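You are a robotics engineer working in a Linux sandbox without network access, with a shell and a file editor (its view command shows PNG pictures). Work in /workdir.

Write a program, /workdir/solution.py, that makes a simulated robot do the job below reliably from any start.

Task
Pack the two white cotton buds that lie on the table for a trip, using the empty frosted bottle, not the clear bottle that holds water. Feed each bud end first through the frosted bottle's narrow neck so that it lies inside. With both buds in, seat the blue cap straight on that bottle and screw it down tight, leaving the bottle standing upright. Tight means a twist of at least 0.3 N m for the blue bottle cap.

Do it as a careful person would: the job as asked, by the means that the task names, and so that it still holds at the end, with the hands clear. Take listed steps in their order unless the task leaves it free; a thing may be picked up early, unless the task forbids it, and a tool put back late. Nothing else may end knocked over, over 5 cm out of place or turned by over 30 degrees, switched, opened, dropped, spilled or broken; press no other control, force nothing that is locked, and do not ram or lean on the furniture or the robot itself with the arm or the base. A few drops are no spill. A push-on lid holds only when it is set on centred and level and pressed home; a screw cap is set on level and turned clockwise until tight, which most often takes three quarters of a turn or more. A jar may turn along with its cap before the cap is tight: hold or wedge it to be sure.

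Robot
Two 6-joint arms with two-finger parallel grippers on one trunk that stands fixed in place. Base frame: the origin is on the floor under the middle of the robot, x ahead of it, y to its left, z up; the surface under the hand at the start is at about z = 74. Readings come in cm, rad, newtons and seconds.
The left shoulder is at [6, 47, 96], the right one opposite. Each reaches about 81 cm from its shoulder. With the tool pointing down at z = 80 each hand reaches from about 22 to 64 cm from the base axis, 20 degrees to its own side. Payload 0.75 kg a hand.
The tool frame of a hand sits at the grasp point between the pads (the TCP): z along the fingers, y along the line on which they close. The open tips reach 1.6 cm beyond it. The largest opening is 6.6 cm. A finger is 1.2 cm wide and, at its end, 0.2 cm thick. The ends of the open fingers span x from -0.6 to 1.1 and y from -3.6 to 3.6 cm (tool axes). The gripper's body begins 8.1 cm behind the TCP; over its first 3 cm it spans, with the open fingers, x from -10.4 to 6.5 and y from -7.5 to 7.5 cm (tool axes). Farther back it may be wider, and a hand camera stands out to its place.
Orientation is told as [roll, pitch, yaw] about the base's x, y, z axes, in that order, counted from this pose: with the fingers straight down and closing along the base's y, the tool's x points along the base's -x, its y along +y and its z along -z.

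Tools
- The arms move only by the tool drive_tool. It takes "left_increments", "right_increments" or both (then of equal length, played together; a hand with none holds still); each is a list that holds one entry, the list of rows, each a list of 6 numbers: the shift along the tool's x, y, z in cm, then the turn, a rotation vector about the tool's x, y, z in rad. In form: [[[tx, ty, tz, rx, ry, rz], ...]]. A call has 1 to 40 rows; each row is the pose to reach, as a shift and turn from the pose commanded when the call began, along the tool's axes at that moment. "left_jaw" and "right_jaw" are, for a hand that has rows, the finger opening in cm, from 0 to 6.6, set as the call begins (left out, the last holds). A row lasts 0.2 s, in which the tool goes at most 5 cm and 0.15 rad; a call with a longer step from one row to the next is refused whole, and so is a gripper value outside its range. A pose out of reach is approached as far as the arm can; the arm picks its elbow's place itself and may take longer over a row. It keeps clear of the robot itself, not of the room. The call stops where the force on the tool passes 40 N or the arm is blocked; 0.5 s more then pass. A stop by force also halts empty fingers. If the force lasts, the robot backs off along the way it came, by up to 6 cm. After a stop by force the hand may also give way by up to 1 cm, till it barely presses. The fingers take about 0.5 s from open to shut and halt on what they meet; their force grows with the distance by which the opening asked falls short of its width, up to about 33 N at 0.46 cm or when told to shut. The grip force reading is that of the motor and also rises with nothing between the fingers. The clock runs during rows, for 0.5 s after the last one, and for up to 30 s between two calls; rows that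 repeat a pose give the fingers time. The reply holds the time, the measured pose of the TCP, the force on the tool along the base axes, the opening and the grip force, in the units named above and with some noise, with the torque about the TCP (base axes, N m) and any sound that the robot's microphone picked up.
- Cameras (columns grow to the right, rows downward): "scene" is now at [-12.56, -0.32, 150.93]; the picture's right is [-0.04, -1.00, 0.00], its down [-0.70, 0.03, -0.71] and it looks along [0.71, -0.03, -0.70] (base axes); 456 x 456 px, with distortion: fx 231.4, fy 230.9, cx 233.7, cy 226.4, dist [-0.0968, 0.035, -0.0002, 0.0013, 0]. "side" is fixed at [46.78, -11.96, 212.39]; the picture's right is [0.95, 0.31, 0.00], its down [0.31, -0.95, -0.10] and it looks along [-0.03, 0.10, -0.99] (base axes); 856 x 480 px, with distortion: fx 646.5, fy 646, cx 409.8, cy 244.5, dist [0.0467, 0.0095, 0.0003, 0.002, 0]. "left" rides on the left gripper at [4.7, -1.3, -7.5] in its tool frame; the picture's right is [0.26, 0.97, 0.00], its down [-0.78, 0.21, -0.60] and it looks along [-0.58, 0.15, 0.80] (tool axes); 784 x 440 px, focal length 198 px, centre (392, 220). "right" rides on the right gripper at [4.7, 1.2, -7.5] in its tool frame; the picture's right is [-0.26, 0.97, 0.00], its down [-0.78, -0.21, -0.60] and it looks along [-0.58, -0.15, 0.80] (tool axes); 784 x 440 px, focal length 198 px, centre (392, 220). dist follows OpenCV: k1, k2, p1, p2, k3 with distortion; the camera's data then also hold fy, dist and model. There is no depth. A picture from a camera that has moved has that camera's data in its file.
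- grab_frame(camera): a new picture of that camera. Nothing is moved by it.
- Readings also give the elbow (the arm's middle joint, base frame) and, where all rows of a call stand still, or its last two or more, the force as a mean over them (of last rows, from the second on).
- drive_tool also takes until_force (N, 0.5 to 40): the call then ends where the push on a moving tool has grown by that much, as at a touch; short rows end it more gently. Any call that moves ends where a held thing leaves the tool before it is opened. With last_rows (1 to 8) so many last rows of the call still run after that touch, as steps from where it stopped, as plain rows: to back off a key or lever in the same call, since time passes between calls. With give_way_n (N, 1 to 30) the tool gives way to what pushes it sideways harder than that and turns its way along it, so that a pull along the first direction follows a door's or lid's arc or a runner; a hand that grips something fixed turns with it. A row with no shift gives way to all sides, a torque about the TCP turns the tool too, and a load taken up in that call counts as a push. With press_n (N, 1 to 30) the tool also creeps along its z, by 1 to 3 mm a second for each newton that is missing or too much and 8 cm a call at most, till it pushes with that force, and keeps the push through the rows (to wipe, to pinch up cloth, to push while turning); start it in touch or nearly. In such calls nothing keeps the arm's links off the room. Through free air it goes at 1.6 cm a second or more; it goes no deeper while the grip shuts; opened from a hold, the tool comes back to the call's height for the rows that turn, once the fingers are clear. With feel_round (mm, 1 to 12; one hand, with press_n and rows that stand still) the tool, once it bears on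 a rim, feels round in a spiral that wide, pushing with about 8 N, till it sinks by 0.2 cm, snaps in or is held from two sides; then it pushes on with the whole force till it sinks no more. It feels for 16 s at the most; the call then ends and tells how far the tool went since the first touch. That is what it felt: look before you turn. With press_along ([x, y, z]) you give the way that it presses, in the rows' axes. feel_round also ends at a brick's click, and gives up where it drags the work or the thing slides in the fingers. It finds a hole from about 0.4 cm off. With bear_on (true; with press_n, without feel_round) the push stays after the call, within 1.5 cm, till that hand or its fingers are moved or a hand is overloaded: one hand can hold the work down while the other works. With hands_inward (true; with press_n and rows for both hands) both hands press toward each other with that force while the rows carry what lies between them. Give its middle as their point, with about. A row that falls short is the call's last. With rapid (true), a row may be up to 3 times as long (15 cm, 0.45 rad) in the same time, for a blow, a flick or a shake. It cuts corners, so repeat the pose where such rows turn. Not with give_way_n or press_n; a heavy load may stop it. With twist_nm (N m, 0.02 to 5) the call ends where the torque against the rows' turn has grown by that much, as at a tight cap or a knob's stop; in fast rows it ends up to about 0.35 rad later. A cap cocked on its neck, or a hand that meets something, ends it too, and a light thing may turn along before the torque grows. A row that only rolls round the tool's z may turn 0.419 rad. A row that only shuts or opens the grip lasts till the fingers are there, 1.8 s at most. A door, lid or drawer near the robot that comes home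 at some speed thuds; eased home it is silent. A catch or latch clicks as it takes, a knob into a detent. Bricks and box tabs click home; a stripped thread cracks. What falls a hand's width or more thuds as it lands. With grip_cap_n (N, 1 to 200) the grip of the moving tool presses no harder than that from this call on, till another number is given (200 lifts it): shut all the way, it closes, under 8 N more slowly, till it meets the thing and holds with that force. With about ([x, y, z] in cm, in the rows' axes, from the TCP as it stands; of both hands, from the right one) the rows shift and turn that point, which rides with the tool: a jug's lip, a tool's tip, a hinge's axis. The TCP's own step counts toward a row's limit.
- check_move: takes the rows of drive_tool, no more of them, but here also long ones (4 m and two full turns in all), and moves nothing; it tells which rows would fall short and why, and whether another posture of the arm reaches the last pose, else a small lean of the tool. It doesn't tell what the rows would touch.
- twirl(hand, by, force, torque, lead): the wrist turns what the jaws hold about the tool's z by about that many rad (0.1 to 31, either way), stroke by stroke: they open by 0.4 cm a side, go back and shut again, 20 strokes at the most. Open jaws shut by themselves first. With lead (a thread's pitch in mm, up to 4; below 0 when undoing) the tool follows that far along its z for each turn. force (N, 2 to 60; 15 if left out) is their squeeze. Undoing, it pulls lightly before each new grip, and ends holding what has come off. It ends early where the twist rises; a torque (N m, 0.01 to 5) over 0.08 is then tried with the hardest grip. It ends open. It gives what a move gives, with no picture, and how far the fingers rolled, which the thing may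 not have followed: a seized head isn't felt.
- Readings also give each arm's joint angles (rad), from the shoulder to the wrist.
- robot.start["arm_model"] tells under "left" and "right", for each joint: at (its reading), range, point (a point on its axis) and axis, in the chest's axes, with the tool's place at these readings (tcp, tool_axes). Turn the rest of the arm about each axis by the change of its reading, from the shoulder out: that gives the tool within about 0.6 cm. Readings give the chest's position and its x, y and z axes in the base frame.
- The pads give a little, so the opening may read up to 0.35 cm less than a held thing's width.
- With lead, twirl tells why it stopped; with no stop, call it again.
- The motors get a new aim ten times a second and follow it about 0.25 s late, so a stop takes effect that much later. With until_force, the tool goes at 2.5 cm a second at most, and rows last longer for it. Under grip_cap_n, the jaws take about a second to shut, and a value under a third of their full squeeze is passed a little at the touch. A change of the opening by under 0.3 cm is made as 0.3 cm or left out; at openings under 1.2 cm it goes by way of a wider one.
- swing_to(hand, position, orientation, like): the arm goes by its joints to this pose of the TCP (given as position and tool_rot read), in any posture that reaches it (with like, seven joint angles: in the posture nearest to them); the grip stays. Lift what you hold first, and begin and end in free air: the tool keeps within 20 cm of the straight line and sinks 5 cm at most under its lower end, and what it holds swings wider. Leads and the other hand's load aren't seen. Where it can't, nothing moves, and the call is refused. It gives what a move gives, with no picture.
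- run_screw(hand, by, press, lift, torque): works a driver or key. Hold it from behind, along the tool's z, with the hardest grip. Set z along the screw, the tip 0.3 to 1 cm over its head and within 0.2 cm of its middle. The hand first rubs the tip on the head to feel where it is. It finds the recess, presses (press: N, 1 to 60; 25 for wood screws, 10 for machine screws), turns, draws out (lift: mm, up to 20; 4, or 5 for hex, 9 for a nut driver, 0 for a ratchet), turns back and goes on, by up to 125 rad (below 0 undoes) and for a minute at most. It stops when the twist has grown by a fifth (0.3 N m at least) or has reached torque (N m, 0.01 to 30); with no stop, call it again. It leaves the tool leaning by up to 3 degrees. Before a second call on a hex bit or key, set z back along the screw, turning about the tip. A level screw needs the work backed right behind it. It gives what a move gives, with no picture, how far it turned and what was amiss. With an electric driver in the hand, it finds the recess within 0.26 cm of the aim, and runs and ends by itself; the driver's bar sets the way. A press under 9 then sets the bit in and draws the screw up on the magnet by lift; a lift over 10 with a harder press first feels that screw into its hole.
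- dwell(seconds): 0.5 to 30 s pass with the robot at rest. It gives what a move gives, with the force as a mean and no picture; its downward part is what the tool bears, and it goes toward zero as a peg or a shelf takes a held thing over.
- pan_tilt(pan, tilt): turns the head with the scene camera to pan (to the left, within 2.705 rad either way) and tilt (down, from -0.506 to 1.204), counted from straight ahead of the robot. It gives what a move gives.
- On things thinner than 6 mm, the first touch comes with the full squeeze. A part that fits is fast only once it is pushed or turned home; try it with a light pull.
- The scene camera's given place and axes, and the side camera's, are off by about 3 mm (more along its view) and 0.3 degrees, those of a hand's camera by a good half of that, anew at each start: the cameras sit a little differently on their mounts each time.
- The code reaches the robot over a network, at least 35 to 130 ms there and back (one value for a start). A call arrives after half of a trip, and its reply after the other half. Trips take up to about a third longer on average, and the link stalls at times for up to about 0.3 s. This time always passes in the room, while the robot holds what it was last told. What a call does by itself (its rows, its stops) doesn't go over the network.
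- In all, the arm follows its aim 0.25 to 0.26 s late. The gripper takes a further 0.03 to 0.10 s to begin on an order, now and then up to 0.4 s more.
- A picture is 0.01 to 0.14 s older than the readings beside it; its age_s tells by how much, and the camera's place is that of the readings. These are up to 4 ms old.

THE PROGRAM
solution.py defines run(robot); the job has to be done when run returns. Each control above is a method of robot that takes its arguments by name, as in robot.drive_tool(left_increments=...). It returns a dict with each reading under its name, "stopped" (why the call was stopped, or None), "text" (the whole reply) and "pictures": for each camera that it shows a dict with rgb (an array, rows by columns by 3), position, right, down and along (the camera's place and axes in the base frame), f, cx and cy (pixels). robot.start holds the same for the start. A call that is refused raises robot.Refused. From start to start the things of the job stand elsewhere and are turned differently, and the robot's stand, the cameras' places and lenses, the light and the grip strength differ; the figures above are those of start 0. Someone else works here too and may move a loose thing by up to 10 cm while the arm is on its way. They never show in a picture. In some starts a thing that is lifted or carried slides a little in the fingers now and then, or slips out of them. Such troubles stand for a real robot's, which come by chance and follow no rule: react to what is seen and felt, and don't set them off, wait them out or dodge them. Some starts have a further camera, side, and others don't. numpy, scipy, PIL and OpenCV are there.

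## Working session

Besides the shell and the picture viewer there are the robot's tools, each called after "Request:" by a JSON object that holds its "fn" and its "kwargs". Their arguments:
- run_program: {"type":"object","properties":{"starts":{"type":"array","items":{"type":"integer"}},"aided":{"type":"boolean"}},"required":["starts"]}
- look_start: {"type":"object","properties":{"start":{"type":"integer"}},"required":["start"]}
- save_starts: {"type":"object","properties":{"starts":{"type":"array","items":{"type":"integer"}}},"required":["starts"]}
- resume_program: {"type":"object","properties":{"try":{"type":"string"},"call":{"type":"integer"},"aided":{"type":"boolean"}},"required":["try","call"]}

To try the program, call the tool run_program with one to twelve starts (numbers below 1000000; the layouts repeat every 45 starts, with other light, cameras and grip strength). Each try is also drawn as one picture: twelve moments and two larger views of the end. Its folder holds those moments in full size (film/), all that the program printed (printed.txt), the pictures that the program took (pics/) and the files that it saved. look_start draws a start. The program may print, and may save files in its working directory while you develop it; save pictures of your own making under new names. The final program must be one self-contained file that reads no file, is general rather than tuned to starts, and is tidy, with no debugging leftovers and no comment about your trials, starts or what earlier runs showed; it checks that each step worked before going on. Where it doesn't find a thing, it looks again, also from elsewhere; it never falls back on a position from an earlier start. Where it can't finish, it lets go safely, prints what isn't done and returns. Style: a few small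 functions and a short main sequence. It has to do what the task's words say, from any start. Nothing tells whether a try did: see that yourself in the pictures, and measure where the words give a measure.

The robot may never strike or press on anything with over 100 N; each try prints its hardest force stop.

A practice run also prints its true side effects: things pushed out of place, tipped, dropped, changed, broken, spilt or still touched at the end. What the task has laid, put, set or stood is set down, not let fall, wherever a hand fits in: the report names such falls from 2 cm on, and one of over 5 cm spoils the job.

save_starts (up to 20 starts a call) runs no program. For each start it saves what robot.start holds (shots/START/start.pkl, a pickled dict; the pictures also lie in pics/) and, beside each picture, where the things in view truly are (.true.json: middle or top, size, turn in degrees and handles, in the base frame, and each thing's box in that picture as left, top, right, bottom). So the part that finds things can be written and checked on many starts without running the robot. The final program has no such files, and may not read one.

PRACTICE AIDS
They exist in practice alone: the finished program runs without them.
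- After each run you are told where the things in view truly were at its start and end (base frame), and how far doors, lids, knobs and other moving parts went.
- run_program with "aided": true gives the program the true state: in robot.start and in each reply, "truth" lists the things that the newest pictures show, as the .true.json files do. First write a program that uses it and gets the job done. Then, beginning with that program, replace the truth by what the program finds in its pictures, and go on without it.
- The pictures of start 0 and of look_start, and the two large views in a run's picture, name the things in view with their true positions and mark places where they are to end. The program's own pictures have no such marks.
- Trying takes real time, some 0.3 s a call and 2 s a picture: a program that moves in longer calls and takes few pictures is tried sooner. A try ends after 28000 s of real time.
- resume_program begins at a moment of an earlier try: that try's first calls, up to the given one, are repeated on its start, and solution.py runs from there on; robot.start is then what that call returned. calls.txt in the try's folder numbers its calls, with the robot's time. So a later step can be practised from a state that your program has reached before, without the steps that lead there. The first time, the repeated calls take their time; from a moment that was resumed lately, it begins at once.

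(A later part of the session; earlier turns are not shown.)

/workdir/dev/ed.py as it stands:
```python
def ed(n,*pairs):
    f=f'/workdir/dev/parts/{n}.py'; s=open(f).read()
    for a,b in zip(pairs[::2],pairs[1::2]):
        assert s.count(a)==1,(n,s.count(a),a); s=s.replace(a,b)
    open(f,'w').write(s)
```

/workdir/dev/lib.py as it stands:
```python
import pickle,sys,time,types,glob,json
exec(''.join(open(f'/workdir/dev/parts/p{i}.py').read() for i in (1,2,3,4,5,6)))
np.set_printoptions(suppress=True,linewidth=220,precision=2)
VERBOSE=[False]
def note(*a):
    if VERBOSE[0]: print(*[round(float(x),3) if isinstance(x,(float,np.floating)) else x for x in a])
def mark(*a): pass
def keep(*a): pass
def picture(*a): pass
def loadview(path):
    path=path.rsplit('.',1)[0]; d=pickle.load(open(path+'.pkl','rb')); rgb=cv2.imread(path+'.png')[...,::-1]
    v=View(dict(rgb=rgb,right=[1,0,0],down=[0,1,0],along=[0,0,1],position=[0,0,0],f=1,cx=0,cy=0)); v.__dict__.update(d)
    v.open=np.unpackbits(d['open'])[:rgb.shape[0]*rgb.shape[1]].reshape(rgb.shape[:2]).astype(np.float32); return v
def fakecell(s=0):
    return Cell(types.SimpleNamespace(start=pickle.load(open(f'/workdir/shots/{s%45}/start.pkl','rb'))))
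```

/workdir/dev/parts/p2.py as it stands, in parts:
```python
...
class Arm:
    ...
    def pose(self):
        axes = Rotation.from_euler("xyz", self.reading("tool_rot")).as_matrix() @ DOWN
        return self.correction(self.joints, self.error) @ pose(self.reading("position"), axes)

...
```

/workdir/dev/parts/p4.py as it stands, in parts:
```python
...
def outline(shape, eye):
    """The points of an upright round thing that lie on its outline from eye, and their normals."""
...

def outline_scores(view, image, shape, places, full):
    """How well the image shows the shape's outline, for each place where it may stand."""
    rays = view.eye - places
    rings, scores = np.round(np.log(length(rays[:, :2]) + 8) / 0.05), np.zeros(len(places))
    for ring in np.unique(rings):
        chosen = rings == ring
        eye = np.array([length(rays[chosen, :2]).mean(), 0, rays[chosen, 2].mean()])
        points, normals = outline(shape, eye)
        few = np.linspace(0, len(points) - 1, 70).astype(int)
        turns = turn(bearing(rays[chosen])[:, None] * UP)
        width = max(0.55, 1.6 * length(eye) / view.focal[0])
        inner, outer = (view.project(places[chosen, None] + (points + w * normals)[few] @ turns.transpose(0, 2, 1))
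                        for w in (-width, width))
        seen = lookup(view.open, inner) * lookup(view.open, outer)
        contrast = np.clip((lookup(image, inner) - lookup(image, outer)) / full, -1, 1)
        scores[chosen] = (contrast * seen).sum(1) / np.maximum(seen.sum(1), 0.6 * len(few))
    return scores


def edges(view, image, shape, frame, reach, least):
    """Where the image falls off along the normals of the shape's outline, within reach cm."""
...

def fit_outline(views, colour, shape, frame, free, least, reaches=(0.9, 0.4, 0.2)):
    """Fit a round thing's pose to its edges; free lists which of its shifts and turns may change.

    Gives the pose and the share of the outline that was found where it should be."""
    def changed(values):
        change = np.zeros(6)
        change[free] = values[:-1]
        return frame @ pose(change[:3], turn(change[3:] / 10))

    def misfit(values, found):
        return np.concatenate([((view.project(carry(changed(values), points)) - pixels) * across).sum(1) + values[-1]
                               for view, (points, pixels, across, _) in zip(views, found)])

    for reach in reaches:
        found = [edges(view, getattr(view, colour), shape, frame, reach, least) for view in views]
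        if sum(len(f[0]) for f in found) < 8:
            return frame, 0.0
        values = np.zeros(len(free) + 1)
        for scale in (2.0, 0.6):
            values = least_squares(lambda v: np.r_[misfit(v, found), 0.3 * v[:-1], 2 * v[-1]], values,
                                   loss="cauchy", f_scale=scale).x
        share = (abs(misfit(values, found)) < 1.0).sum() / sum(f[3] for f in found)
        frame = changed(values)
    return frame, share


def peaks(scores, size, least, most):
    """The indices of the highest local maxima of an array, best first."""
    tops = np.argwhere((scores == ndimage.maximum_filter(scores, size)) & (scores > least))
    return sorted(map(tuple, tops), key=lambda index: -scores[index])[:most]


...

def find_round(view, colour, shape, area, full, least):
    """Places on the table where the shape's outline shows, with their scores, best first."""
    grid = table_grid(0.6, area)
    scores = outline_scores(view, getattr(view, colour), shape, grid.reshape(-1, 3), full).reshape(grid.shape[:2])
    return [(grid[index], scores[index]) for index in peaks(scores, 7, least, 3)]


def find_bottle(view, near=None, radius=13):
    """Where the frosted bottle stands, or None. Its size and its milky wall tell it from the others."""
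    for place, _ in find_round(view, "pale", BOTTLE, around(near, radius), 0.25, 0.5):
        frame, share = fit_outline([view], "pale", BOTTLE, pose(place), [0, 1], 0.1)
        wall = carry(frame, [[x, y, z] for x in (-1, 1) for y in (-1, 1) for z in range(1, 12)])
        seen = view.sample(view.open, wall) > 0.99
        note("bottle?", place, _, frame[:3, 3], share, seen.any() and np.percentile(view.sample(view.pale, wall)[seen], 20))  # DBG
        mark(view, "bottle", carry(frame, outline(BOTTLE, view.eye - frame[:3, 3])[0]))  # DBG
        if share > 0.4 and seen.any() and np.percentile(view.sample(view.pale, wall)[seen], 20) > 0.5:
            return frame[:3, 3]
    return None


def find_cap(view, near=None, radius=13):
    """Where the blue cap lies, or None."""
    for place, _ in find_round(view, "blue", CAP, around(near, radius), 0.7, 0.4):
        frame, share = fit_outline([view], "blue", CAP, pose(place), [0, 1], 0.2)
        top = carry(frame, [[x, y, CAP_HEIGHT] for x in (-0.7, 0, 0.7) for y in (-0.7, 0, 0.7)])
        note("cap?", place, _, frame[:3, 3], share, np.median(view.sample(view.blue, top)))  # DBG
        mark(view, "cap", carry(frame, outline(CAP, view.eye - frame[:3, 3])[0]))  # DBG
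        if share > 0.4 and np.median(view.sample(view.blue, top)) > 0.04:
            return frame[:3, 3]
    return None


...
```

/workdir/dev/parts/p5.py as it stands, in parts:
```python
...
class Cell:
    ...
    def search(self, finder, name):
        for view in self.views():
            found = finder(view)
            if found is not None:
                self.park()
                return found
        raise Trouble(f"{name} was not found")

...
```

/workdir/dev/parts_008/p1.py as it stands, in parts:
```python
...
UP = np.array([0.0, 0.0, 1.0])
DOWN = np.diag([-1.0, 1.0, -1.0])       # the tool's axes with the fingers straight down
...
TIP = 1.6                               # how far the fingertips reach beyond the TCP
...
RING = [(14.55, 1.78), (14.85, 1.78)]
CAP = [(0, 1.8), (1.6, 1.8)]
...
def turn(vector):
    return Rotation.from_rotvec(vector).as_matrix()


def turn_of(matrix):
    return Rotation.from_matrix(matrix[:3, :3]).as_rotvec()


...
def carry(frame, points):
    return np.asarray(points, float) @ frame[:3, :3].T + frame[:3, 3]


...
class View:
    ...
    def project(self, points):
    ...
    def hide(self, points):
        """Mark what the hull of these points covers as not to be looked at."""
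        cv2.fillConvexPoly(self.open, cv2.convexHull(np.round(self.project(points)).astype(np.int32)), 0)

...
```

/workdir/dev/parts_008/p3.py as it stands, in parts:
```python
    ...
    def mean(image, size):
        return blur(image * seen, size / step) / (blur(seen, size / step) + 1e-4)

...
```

```bash
cd /workdir/dev; grep -E 'agreement|error ' ../runs/009_start12/log.txt ../runs/008_start12/log.txt | cut -c1-220; ./lg 009_start12 'line|settle|on table|pinched|bud grasp' 190 | head -14
```

```text
../runs/009_start12/log.txt: 103.3 #44 agreement [0.82 0.9  0.88 0.88 0.87 0.89 0.9  0.83 0.91 0.92 0.9  0.9  0.84]
../runs/009_start12/log.txt: 103.3 #44 error left [-0.17  0.03  0.08  0.85 -1.27  0.55] [-0.06  0.14 -0.05  0.05  0.03 -0.07  0.   -0.   -0.  ]
../runs/009_start12/log.txt: 103.3 #44 error right [ 0.38 -0.06  0.02 -2.05 -1.4  -2.12] [-0.43  0.39 -0.21 -0.01 -0.02 -0.09  0.   -0.   -0.  ]
../runs/008_start12/log.txt:  49.6 #42 agreement [0.82 0.9  0.89 0.89 0.87 0.89 0.9  0.83 0.9  0.92 0.9  0.9  0.85]
../runs/008_start12/log.txt:  49.6 #42 error left [-0.08  0.08  0.14  0.81 -1.34  0.56] [-0.09  0.31  0.06  0.06  0.02 -0.06  0.   -0.   -0.  ]
../runs/008_start12/log.txt:  49.6 #42 error right [ 0.35 -0.11  0.15 -2.05 -1.51 -2.07] [-0.56  0.57 -0.17  0.    0.01 -0.07  0.   -0.   -0.  ]
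 115.5 #48 line left [ 33.29 18.29 103. ] err [0.1 0.19 0.71] 0.025 q [ 0.81 0.11 1.51 -0.01 1.52 0.31]
 118.8 #49 line left [33.29 18.29 82. ] err [ 0.4 -0.31 0.76] 0.026 q [ 0.81 0.37 1.88 -0.02 0.88 0.31]
 122.6 #52 line left [33.22 18.27 77.1 ] err [ 0.24 -0.41 0.6 ] 0.021 q [ 0.82 0.49 1.9 -0.01 0.75 0.31]
 123.9 #53 settle [ 0.02 -0.08 0.13] 0.003 need [-0.42 13.33 3.25 -6.93 4. 2. ] pull [-0. 29.27 9.51 7.94 -1.03 0. ] fr 16.355
 125.3 #54 settle [-0.03 -0.01 0.06] 0.002 need [-0.51 2.96 0.75 -1.52 -1.11 1.03] pull [-0. 32.57 0. 0. -0. 0. ] fr 16.281
 126.3 #56 bud grasp left [33.22 18.27 75.6 ] [-0.88 0.47 0. ] [ 0. 0. -1.]
 128.7 #57 line left [33.22 18.27 75.25] err [ 0.1 -0.16 0.71] 0.011 q [ 0.82 0.53 1.91 -0.01 0.72 0.31]
 128.7 #57 on table [ 0.1 -0.16 0.36] [-4.9, 5.6, 6.3]
 130.5 #58 pinched [ 0.12 -0.18 0.34] 0.0 25.8
 137.8 #61 line left [ 33.3 18.07 103. ] err [0.14 0.07 0.74] 0.02 q [ 0.81 0.12 1.5 -0.01 1.52 0.31]
 141.2 #62 line left [ 33.98 47.01 112. ] err [-0.12 0.19 0.14] 0.02 q [-0.01 -0.26 1.63 0. 1.77 -0.02]
 146.3 #66 line left [ 33.76 18.77 103. ] err [-0.01 -0.02 0.85] 0.024 q [ 0.8 0.11 1.5 -0.01 1.53 0.32]
 149.7 #67 line left [33.76 18.77 82. ] err [ 0.17 -0.3 0.84] 0.022 q [ 0.8 0.37 1.89 -0.02 0.89 0.32]
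 153.4 #70 line left [33.53 18.81 77.1 ] err [ 0.3 -0.44 0.74] 0.023 q [ 0.8 0.48 1.91 -0.01 0.75 0.31]
```

```bash
cd /workdir/dev; ./lg 009_start0 'TROUBLE|>>|STEP|bottle grip|cap grip|place|view.*scene' 150 | sed -e 's/view //' -e 's/ y-180.0//' | awk '{k=$0; sub(/^ *[0-9.]+ #[0-9]+ [0-9a-z_]+ /,"",k); if(k!=p) print; p=k}' | head -40
```

```text
 103.4 #44 STEP packing the first bud
 103.4 #45 014_scene bud [48.7, -3.8] bud [53.5, 16.1] bottle [62.5, -16.5, 82.1] y-78.0
 117.3 #51 place [39.5 -7. 74. ] 1.601 9.5 3.305
 127.6 #56 019_scene cap [50.8, -18.0, 74.8] bud [48.7, -3.8] bud [53.5, 16.1] bottle [62.5, -16.5, 82.1] y-78.0
 136.3 #62 bottle grip 5.61 15.9
 144.7 #65 022_scene cap [50.8, -18.0, 74.8] bud [48.7, -3.8] bud [53.5, 16.1] bottle [39.8, -6.8, 86.2] t5 y-55.0
 160.7 #71 023_scene bud [48.7, -3.8] bud [53.5, 16.1] bottle [40.2, -6.0, 82.2] y-55.0
 180.0 #82 TROUBLE the fingers did not shut on the bud
 190.5 #87 026_scene bud [48.7, -3.8] bud [53.5, 16.1] bottle [40.2, -6.0, 82.2] y-55.0
 211.7 #100 TROUBLE the left hand did not get to its place
 222.0 #105 030_scene bud [48.7, -3.8] bud [53.5, 16.1] bottle [40.2, -6.0, 82.2] y-55.0
 241.5 #117 TROUBLE the fingers did not shut on the bud
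 252.1 #121 STEP packing the second bud
 252.1 #122 035_scene bud [48.7, -3.8] bud [53.5, 16.1] bottle [40.2, -6.0, 82.2] y-55.0
 278.8 #139 TROUBLE the fingers did not shut on the bud
 289.3 #144 040_scene bud [48.7, -3.8] bud [52.9, 17.0] bottle [40.2, -6.0, 82.2] y-55.0
 308.8 #156 TROUBLE the fingers did not shut on the bud
 319.3 #161 045_scene bud [48.7, -3.8] bud [50.7, 19.4] t60 bottle [40.2, -6.0, 82.2] y-55.0
 349.3 #178 TROUBLE the fingers did not shut on the bud
 363.2 #182 STEP screwing the cap on
 363.2 #183 050_scene bud [48.7, -3.8] bud [51.0, 19.2] t60 bottle [40.2, -6.0, 82.2] y-55.0
 409.6 #209 cap grip 3.5 12.5 [ 0.08 -0.01 0.35]
 437.2 #224 058_scene cap [40.2, -20.7, 102.3] t1 y95.0 bud [48.7, -3.8] bud [51.0, 19.2] t60 bottle [40.2, -6.0, 82.2] y-55.0
 442.9 #228 059_scene cap [40.2, -20.7, 102.4] t2 y95.0 bud [48.7, -3.8] bud [51.0, 19.2] t60 bottle [40.2, -6.0, 82.2] y-55.0
 446.9 #231 bottle grip 5.58 15.8
 473.6 #257 068_scene cap [40.2, -5.6, 91.8] t1 y114.0 bud [48.7, -3.8] bud [51.0, 19.2] t60 bottle [40.0, -6.1, 82.2] t1 y-55.0
 499.7 #262 >> twirl the grip shut on nothing ['heard: thud', 'fingers rolled: 1.047', 'strokes: 1', 'stopped: the grip shut on nothing']
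 523.3 #272 >> drive_tool None ["left hand out of reach, approached as far as the arm can: row 10 (row 10: the arm can't take that pose from this post
 523.3 #272 TROUBLE the left arm fell short: out of reach
 531.5 #276 071_scene bud [44.9, -4.3] t180 bud [51.0, 19.2] t60 bottle [40.1, -6.1, 82.1] y-55.0
 565.6 #294 place [34.5 -1. 74. ] 0.872 9.22 4.485
 577.3 #300 079_scene cap [41.8, -11.9, 75.8] t90 y51.0 bud [44.9, -4.3] t180 bud [51.0, 19.2] t60 bottle [40.1, -6.1, 82.1] y-55.0
 585.7 #306 bottle grip 5.61 15.6
 590.8 #309 082_scene cap [41.8, -11.9, 75.8] t90 y51.0 bud [44.9, -4.3] t180 bud [51.0, 19.2] t60 bottle [34.5, -1.1, 83.5] t6 y-47.0
 605.6 #315 083_scene bud [44.9, -4.3] t180 bud [51.0, 19.2] t60 bottle [34.7, -0.5, 82.1] y-47.0
 625.7 #323 TROUBLE the hand could not be brought over the thing to pick
```

```bash
cd /workdir/dev; sed -n '/STEP screwing/,$p' ../runs/009_start33/log.txt | sed -e 's/  */ /g' -e 's/, 74.2\]/]/g' -e 's/bud \[[^]]*\]//g' | grep -E 'TROUBLE|>>|STEP|grip|pressed|twirled|view|check' | cut -c1-260 | tail -32
```

```text
 414.5 #219 view 056_left cap [31.5, -8.0, 74.8] y180.0   bottle [47.2, -12.1, 82.2] y162.0
 429.4 #224 view 057_right cap [31.5, -8.0, 74.8] y180.0   bottle [47.2, -12.1, 82.2] y162.0
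 434.3 #228 view 058_right cap [31.5, -8.0, 74.8] y180.0   bottle [47.2, -12.1, 82.2] y162.0
 443.1 #232 cap grip 3.42 16.0 [-0.03 -0.2 -0.04]
 444.3 #234 view 059_right cap [31.6, -8.1, 74.8] y180.0   bottle [47.2, -12.1, 82.2] y162.0
 447.7 #237 view 060_right cap [31.9, -7.4, 79.7] t2 y180.0   bottle [47.2, -12.1, 82.2] y162.0
 457.9 #241 view 061_right cap [47.3, -27.4, 102.8] t1 y59.0   bottle [47.2, -12.1, 82.2] y162.0
 471.3 #246 view 062_scene cap [47.5, -27.4, 102.8] t1 y59.0   bottle [47.2, -12.1, 82.2] y162.0
 471.3 #246 check [(array([-0.3, 0.3, 0. ]), np.float64(1.0)), (array([ 0.3, -0.3, 0. ]), np.float64(1.0)), (array([0.3, 0.3, 0. ]), np.float64(1.0))]
 482.5 #254 view 063_scene cap [47.5, -27.4, 102.7] t1 y59.0   bottle [47.3, -12.1, 82.1] y163.0
 482.5 #254 check [(array([-0.3, 0.3, 0. ]), np.float64(1.0))]
 483.7 #256 view 064_left cap [47.5, -27.4, 102.7] t1 y59.0   bottle [47.3, -12.1, 82.1] y163.0
 486.6 #257 bottle grip 5.46 16.1
 489.5 #260 view 065_right cap [42.7, -22.1, 99.0] t1 y73.0   bottle [47.6, -11.8, 82.4] t2 y164.0
 493.4 #263 view 066_right cap [52.3, -13.6, 96.9] t2 y73.0   bottle [47.7, -11.8, 82.5] t2 y164.0
 496.2 #266 view 067_right cap [52.0, -17.7, 97.1] t1 y73.0   bottle [47.6, -11.7, 82.4] t2 y164.0
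 499.0 #269 view 068_right cap [50.4, -15.8, 96.1] t1 y74.0   bottle [47.6, -11.7, 82.5] t2 y164.0
 500.2 #271 view 069_left cap [50.4, -15.8, 96.2] t1 y74.0   bottle [47.6, -11.7, 82.5] t2 y164.0
 512.6 #280 view 070_right cap [47.3, -12.3, 92.1] y73.0   bottle [47.7, -11.8, 82.8] t2 y164.0
 513.8 #282 view 071_left cap [47.3, -12.3, 92.1] y73.0   bottle [47.7, -11.8, 82.8] t2 y164.0
 513.8 #283 view 072_scene cap [47.3, -12.3, 92.1] y73.0   bottle [47.7, -11.8, 82.8] t2 y164.0
 518.3 #285 pressed [0.09 0.37 0.28] -0.03]
left_gripper_width: 5.43
right_gripper_width: 3.42
 519.4 #287 view 073_right cap [47.5, -12.0, 91.5] t1 y73.0   bottle [47.8, -11.6, 82.6] t2 y163.0
 539.3 #288 >> twirl the grip shut on nothing ['heard: thud', 'fingers rolled: 1.047', 'strokes: 1', 'stopped: the grip shut on nothing']
 539.3 #288 twirled [-0.22 0.14 0.51] clock: 539.3
left_gripper_width: 5.43
right_gripper_width: 0.0
stopped: the grip shut on nothing
 540.4 #290 view 074_right   bottle [47.7, -11.8, 82.9] t1 y163.0
 572.3 #301 view 075_right   bottle [47.7, -11.9, 82.2] y163.0
```

```bash
cd /workdir/dev; python sheet.py 009_start33 065:130,0,650,400 066:130,0,650,400 067:130,0,650,400 068:130,0,650,400 070:130,0,650,400 071:260,100,520,300,2
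```

```text
(no output)
```

View /tmp/a.png

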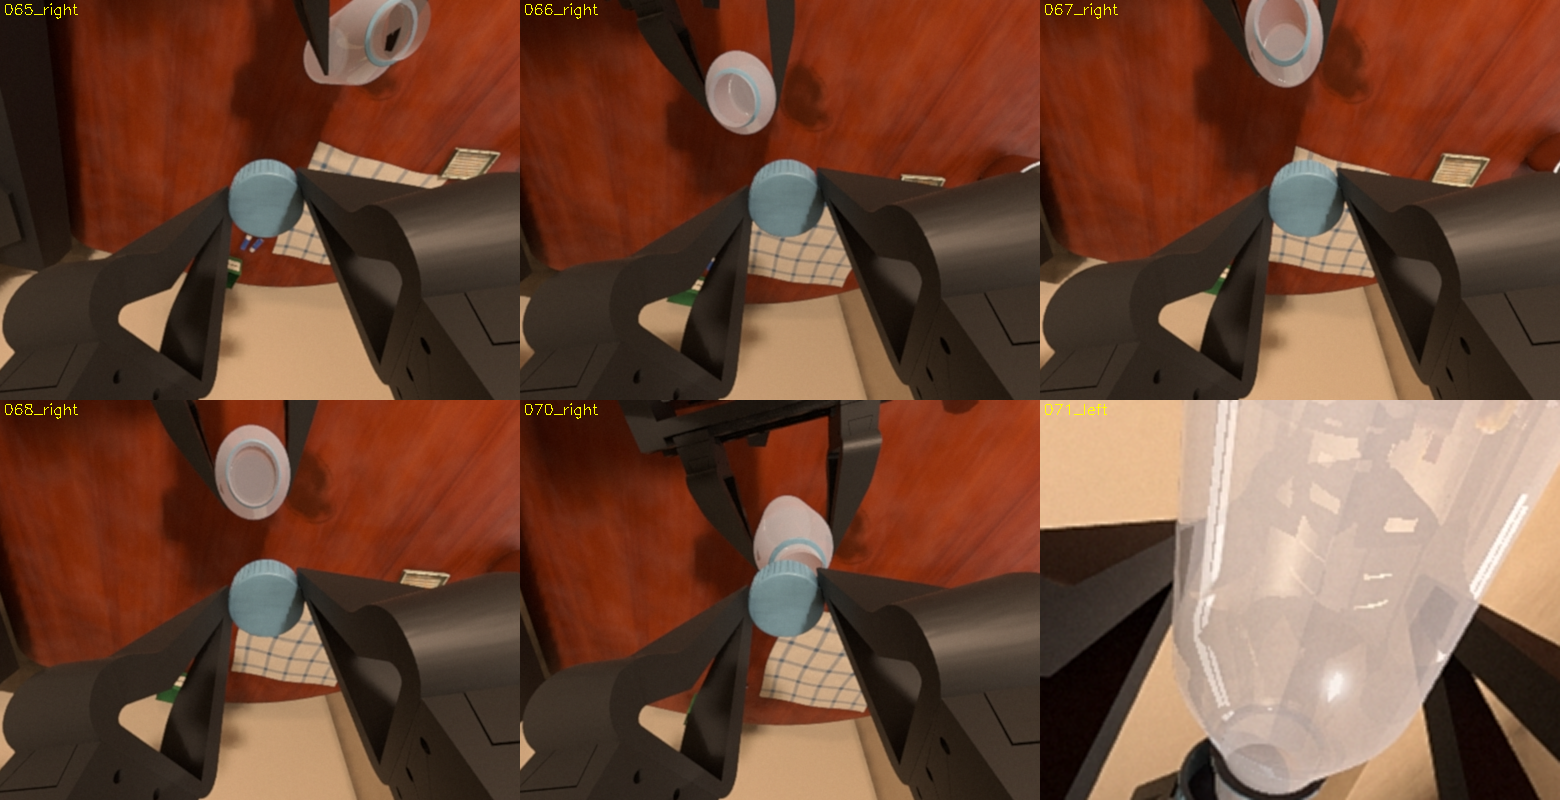

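```bash
cd /workdir/dev; cat > t_ring.py <<'E'
from lib import *
for r,tags in (('009_start33',(61,65,66,67,68,70,73)),('009_start0',(57,61,62,63,64,66,69))):
  for t in tags:
    f=glob.glob(f'/workdir/runs/{r}/v/{t:03d}_right.png')
    if not f: continue
    v=loadview(f[0]); T={x['name']:np.array(x['centre']) for x in v.truth}
    b=T['frosted bottle'].copy(); bz=b[2]-82.15; b[2]=74
    capf=v.tool@pose([0,0,0.45+TIP],DOWN)
    v2=copy.copy(v); 
    out=[]
    for free in ([0,1,2],[0,1,2,4]):
        fr,sh=fit_outline([v],'blue',CAP,capf,free,0.15,(0.7,0.3,0.2)); loc=np.linalg.inv(capf)@fr
        out+=[loc[:3,3],np.degrees(turn_of(loc)[1]).round(1),round(sh,2)]
    capc=carry(fr,[0,0,0.8])
    v.hide(carry(fr,outline([(z,r+.15) for z,r in CAP],carry(np.linalg.inv(fr),v.eye))[0]))
    fb,sb=fit_outline([v],'blue',RING,pose(b+bz*UP),[0,1],0.05,(0.8,0.3,0.2))
    print(t,*out,'cap-true',capc-T['blue bottle cap'],'| ring-true',fb[:2,3]-b[:2],round(sb,2))
E
OMP_NUM_THREADS=1 python t_ring.py
```

```text
61 [ 0.11 -0.03  0.22] -0.0 0.49 [ 0.12 -0.03  0.22] -0.7 0.49 cap-true [0.04 0.51 0.04] | ring-true [0. 0.] 0.0
65 [ 0.19 -0.14  0.02] -0.0 0.45 [ 0.64 -0.03  0.41] -39.3 0.55 cap-true [0.   0.52 0.12] | ring-true [0.09 0.59] 0.67
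66 [ 0.19 -0.13 -0.02] -0.0 0.56 [ 0.2  -0.13 -0.03] -0.8 0.55 cap-true [-0.12  0.45 -0.2 ] | ring-true [-0.08  0.55] 0.66
67 [-0.22  0.11  0.5 ] 0.0 0.29 [-0.37  0.02  0.84] -20.1 0.33 cap-true [-0.48  1.13  0.69] | ring-true [0.09 0.56] 0.66
68 [ 0.19 -0.13 -0.03] 0.0 0.57 [ 0.22 -0.13 -0.04] -2.6 0.6 cap-true [-0.03  0.4  -0.14] | ring-true [ 0.05 -0.08] 0.35
70 [ 0.27 -0.17 -0.03] -0.0 0.49 [ 0.24 -0.18 -0.01] 2.1 0.52 cap-true [-0.08  0.32 -0.09] | ring-true [-0.01  0.67] 0.38
73 [ 0.27 -0.15 -0.04] -0.0 0.49 [ 0.24 -0.15 -0.02] 1.7 0.49 cap-true [-0.03  0.35 -0.17] | ring-true [-0.05  0.68] 0.37
57 [-0.05 -0.1  -0.37] 0.0 0.61 [-0.02 -0.1  -0.37] -4.1 0.64 cap-true [ 0.09 -0.27 -0.08] | ring-true [0. 0.] 0.0
61 [-0.1  -0.08 -0.31] -0.0 0.64 [-0.13 -0.08 -0.29] 2.8 0.62 cap-true [ 0.11 -0.17  0.08] | ring-true [ 0.13 -0.25] 0.78
62 [-0.06 -0.08 -0.27] -0.0 0.65 [-0.07 -0.08 -0.26] 1.0 0.66 cap-true [0.44 0.03 0.17] | ring-true [ 0.27 -0.2 ] 0.79
63 [-0.09 -0.06 -0.28] 0.0 0.64 [-0.11 -0.05 -0.27] 1.9 0.64 cap-true [ 0.16 -0.31  0.07] | ring-true [ 0.02 -0.3 ] 0.67
64 [-0.11 -0.07 -0.26] 0.0 0.65 [-0.13 -0.07 -0.24] 2.7 0.63 cap-true [ 0.2  -0.23  0.13] | ring-true [-0.02 -0.37] 0.61
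66 [-0.39 -0.03  0.02] 0.0 0.36 [-0.75  0.02  0.48] -5.0 0.36 cap-true [-0.34  0.31  0.86] | ring-true [0. 0.] 0.0
69 [-0.68 -0.04  0.46] 0.0 0.36 [-0.7  -0.06  0.46] 5.0 0.37 cap-true [-0.25  0.15  0.84] | ring-true [-0.38 -0.15] 0.09
```

```bash
cd /workdir/dev; cat > t_ring2.py <<'E'
from lib import *
ims=[]
for r,t in (('009_start33',67),('009_start33',68),('009_start0',64),('009_start0',66)):
    v=loadview(f'/workdir/runs/{r}/v/{t:03d}_right.png')
    capf=v.tool@pose([0,0,0.45+TIP],DOWN)
    a=v.rgb[...,::-1].copy(); b=np.dstack([np.clip((v.blue+0.6)*250,0,255).astype(np.uint8)]*3); b[...,2][v.open<.5]=255
    z=2.5; o=[]
    for im in (a,b):
        im=cv2.resize(im[10:250,320:470],None,fx=z,fy=z,interpolation=cv2.INTER_CUBIC)
        for p in v.project(carry(capf,outline(CAP,carry(np.linalg.inv(capf),v.eye))[0])): cv2.circle(im,tuple(((p-[320,10]+.5)*z).astype(int).tolist()),0,(0,255,0),1)
        o.append(im)
    ims.append(np.vstack(o))
cv2.imwrite('/tmp/a.png',np.hstack(ims))
E
OMP_NUM_THREADS=1 python t_ring2.py
```

```text
(no output)
```

View /tmp/a.png

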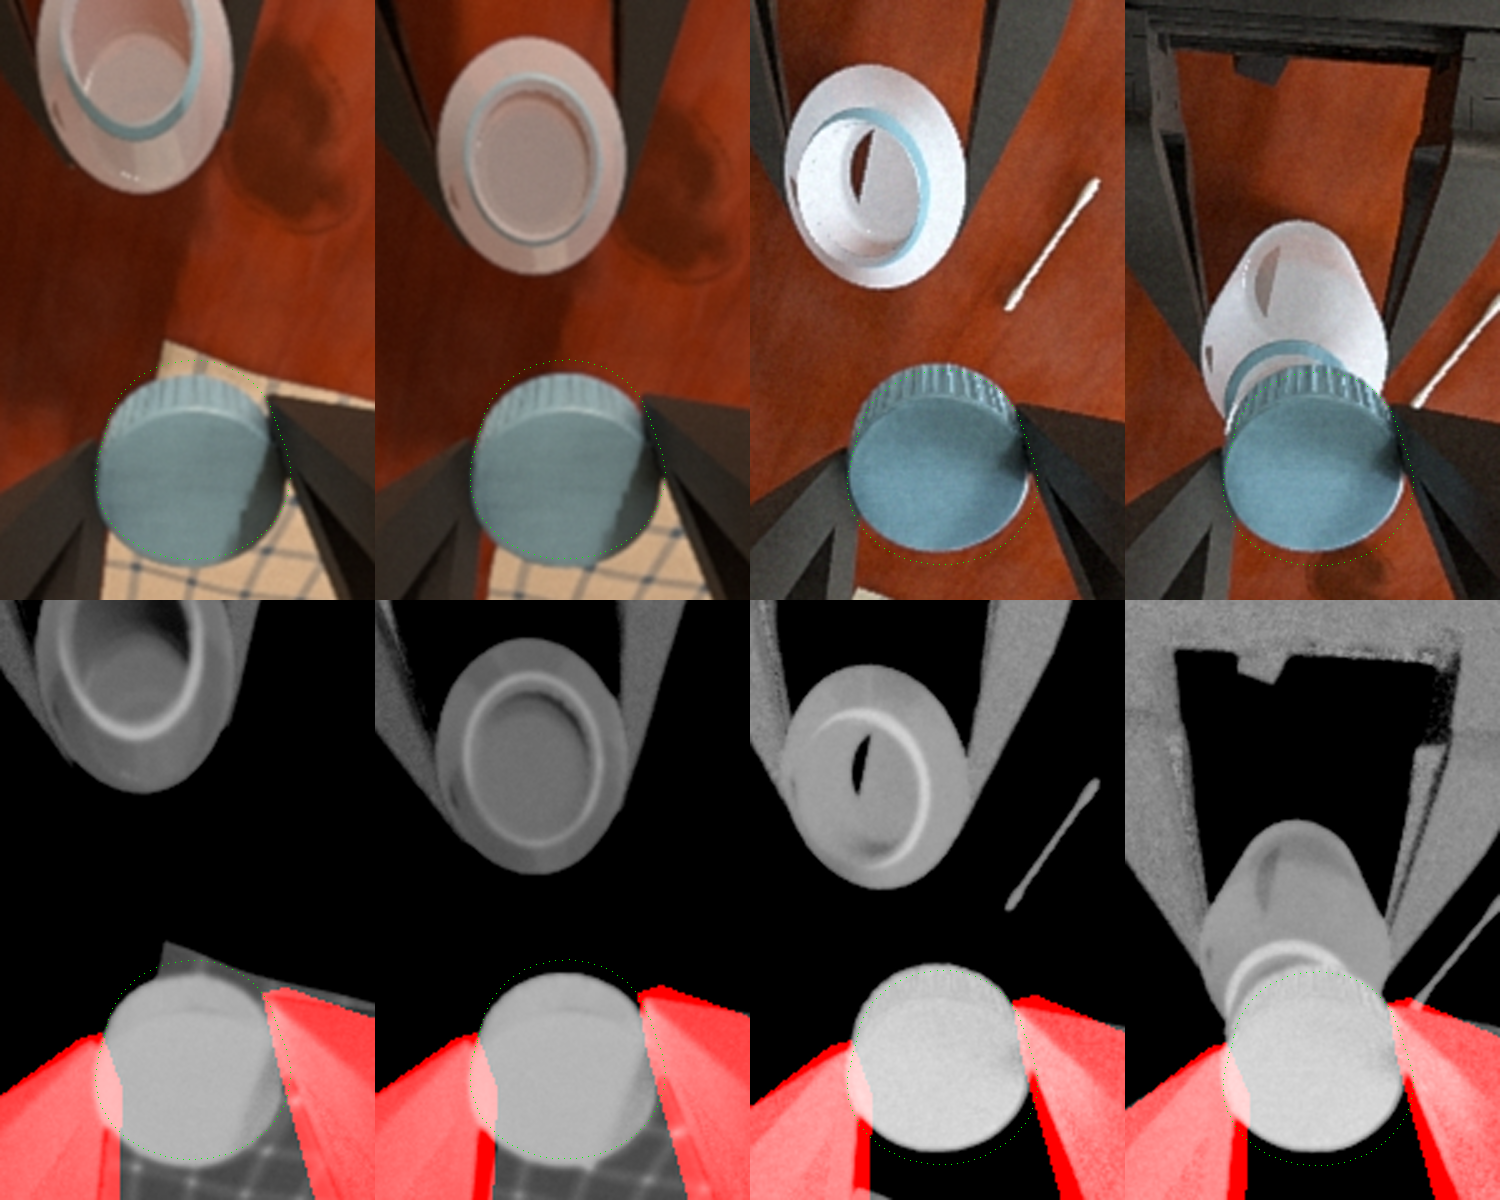

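```bash
cd /workdir/dev; python - <<'E'
from ed import ed
s=open('parts/p4.py').read()
a=s.index('def fit_outline('); b=s.index('def peaks(')
s=s[:a]+'''def fit_outline(view, image, shape, frame, free, least, reaches=(0.9, 0.4, 0.2)):
    """Fit a round thing's pose to its edges; free lists which of its shifts and turns may change.

    Gives the pose and the share of the outline that was found where it should be."""
    def changed(values):
        change = np.zeros(6)
        change[free] = values[:-1]
        return frame @ pose(change[:3], turn(change[3:] / 10))

    def misfit(values):
        return ((view.project(carry(changed(values), points)) - pixels) * across).sum(1) + values[-1]

    for reach in reaches:
        points, pixels, across, sought = edges(view, image, shape, frame, reach, least)
        if len(points) < 8:
            return frame, 0.0
        values = np.zeros(len(free) + 1)
        for scale in (2.0, 0.6):
            values = least_squares(lambda v: np.r_[misfit(v), 0.3 * v[:-1], 2 * v[-1]], values,
                                   loss="cauchy", f_scale=scale).x
        share = (abs(misfit(values)) < 1.0).sum() / sought
        frame = changed(values)
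    return frame, share


'''+s[b:]
open('parts/p4.py','w').write(s)
ed('p4','fit_outline([view], "pale",','fit_outline(view, view.pale,','fit_outline([view], "blue",','fit_outline(view, view.blue,',
'def find_round(view, colour,','def find_round(view, image,','outline_scores(view, getattr(view, colour), shape','outline_scores(view, image, shape',
'find_round(view, "pale",','find_round(view, view.pale,','find_round(view, "blue",','find_round(view, view.blue,')
ed('p5','find_round(view, "pale",','find_round(view, view.pale,')
E
cat > t_capshape.py <<'E'
from lib import *
import re
data=[]
for r in ('009_start33','009_start0','009_start12','009_start27'):
    L=open(f'/workdir/runs/{r}/log.txt').read().split('\n')
    for a,b in zip(L,L[1:]):
        m=re.search(r'view (\d+_right)',a)
        if m and 'cap?' in b:
            v=loadview(f'/workdir/runs/{r}/v/{m.group(1)}.png'); p=np.array(re.findall(r'\[([^\]]*)\]',b)[1].split(),float)
            T={x['name']:x for x in v.truth}
            if T.get('blue bottle cap',{}).get('tilt'): continue
            data.append((v,p,r,m.group(1)))
print(len(data))
def score(shape):
    o=[]
    for v,p,_,_ in data:
        fr,sh=fit_outline(v,v.blue,shape,pose(p),[0,1],0.2,(0.4,0.3))
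        pts,pix,ac,n=edges(v,v.blue,shape,fr,0.3,0.2); e=((v.project(carry(fr,pts))-pix)*ac).sum(1)
        o.append((np.median(e),np.median(abs(e-np.median(e))),sh))
    return np.mean(o,0)
for r,h,c in [(1.8,1.6,0),(1.75,1.6,0),(1.7,1.6,0),(1.75,1.5,0),(1.75,1.4,0),(1.8,1.4,0),(1.8,1.3,0),(1.75,1.6,.2),(1.8,1.6,.3),(1.75,1.5,.15),(1.75,1.3,0)]:
    print(r,h,c,score([(0,r),(h-c-1e-3,r),(h,r-c)]))
print({k:v for k,v in [x for x in data[0][0].truth if 'blue' in x['name']][0].items()})
E
OMP_NUM_THREADS=1 python t_capshape.py
```

```text
13
1.8 1.6 0 [-0.63  0.14  0.98]
1.75 1.6 0 [-1.36  0.15  0.98]
1.7 1.6 0 [-2.1   0.16  0.97]
1.75 1.5 0 [-1.65  0.13  0.98]
1.75 1.4 0 [-1.92  0.11  0.98]
1.8 1.4 0 [-1.19  0.11  0.98]
1.8 1.3 0 [-1.46  0.11  0.98]
1.75 1.6 0.2 [-1.91  0.15  0.98]
1.8 1.6 0.3 [-1.45  0.14  0.97]
1.75 1.5 0.15 [-2.04  0.14  0.97]
1.75 1.3 0 [-2.19  0.11  0.98]
{'name': 'blue bottle cap', 'centre': [31.5, -8.0, 74.8], 'size': [3.6, 3.6, 1.6], 'yaw': 180.0, 'tilt': 0, 'foot_top_z': [74.0, 75.6]}
```

```bash
cd /workdir/dev; cat > t_ring2.py <<'E'
from lib import *
ims=[]; r='009_start33'
v=loadview(f'/workdir/runs/{r}/v/058_right.png'); p=find_cap(v,np.array([31.5,-7.5,74])); print(p)
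for t in (58,59,60,68):
    v=loadview(f'/workdir/runs/{r}/v/{t:03d}_right.png')
    capf=pose(p) if t<60 else v.tool@rel
    if t==59: rel=np.linalg.inv(v.tool)@capf; print(rel[:3,3], carry(np.linalg.inv(v.tool),v.eye), v.focal)
    im=v.rgb[...,::-1].copy(); z=3.5
    im=cv2.resize(im[130:250,335:445],None,fx=z,fy=z,interpolation=cv2.INTER_CUBIC)
    for q in v.project(carry(capf,outline(CAP,carry(np.linalg.inv(capf),v.eye))[0])): cv2.circle(im,tuple(((q-[335,130]+.5)*z).astype(int).tolist()),1,(0,255,0),-1)
    ims.append(im)
cv2.imwrite('/tmp/a.png',np.hstack(ims))
E
OMP_NUM_THREADS=1 python t_ring2.py
```

```text
[31.4  -7.49 74.  ]
[-0.2   0.13  2.01] [ 4.82  1.12 -7.41] [198.5 198.5]
```

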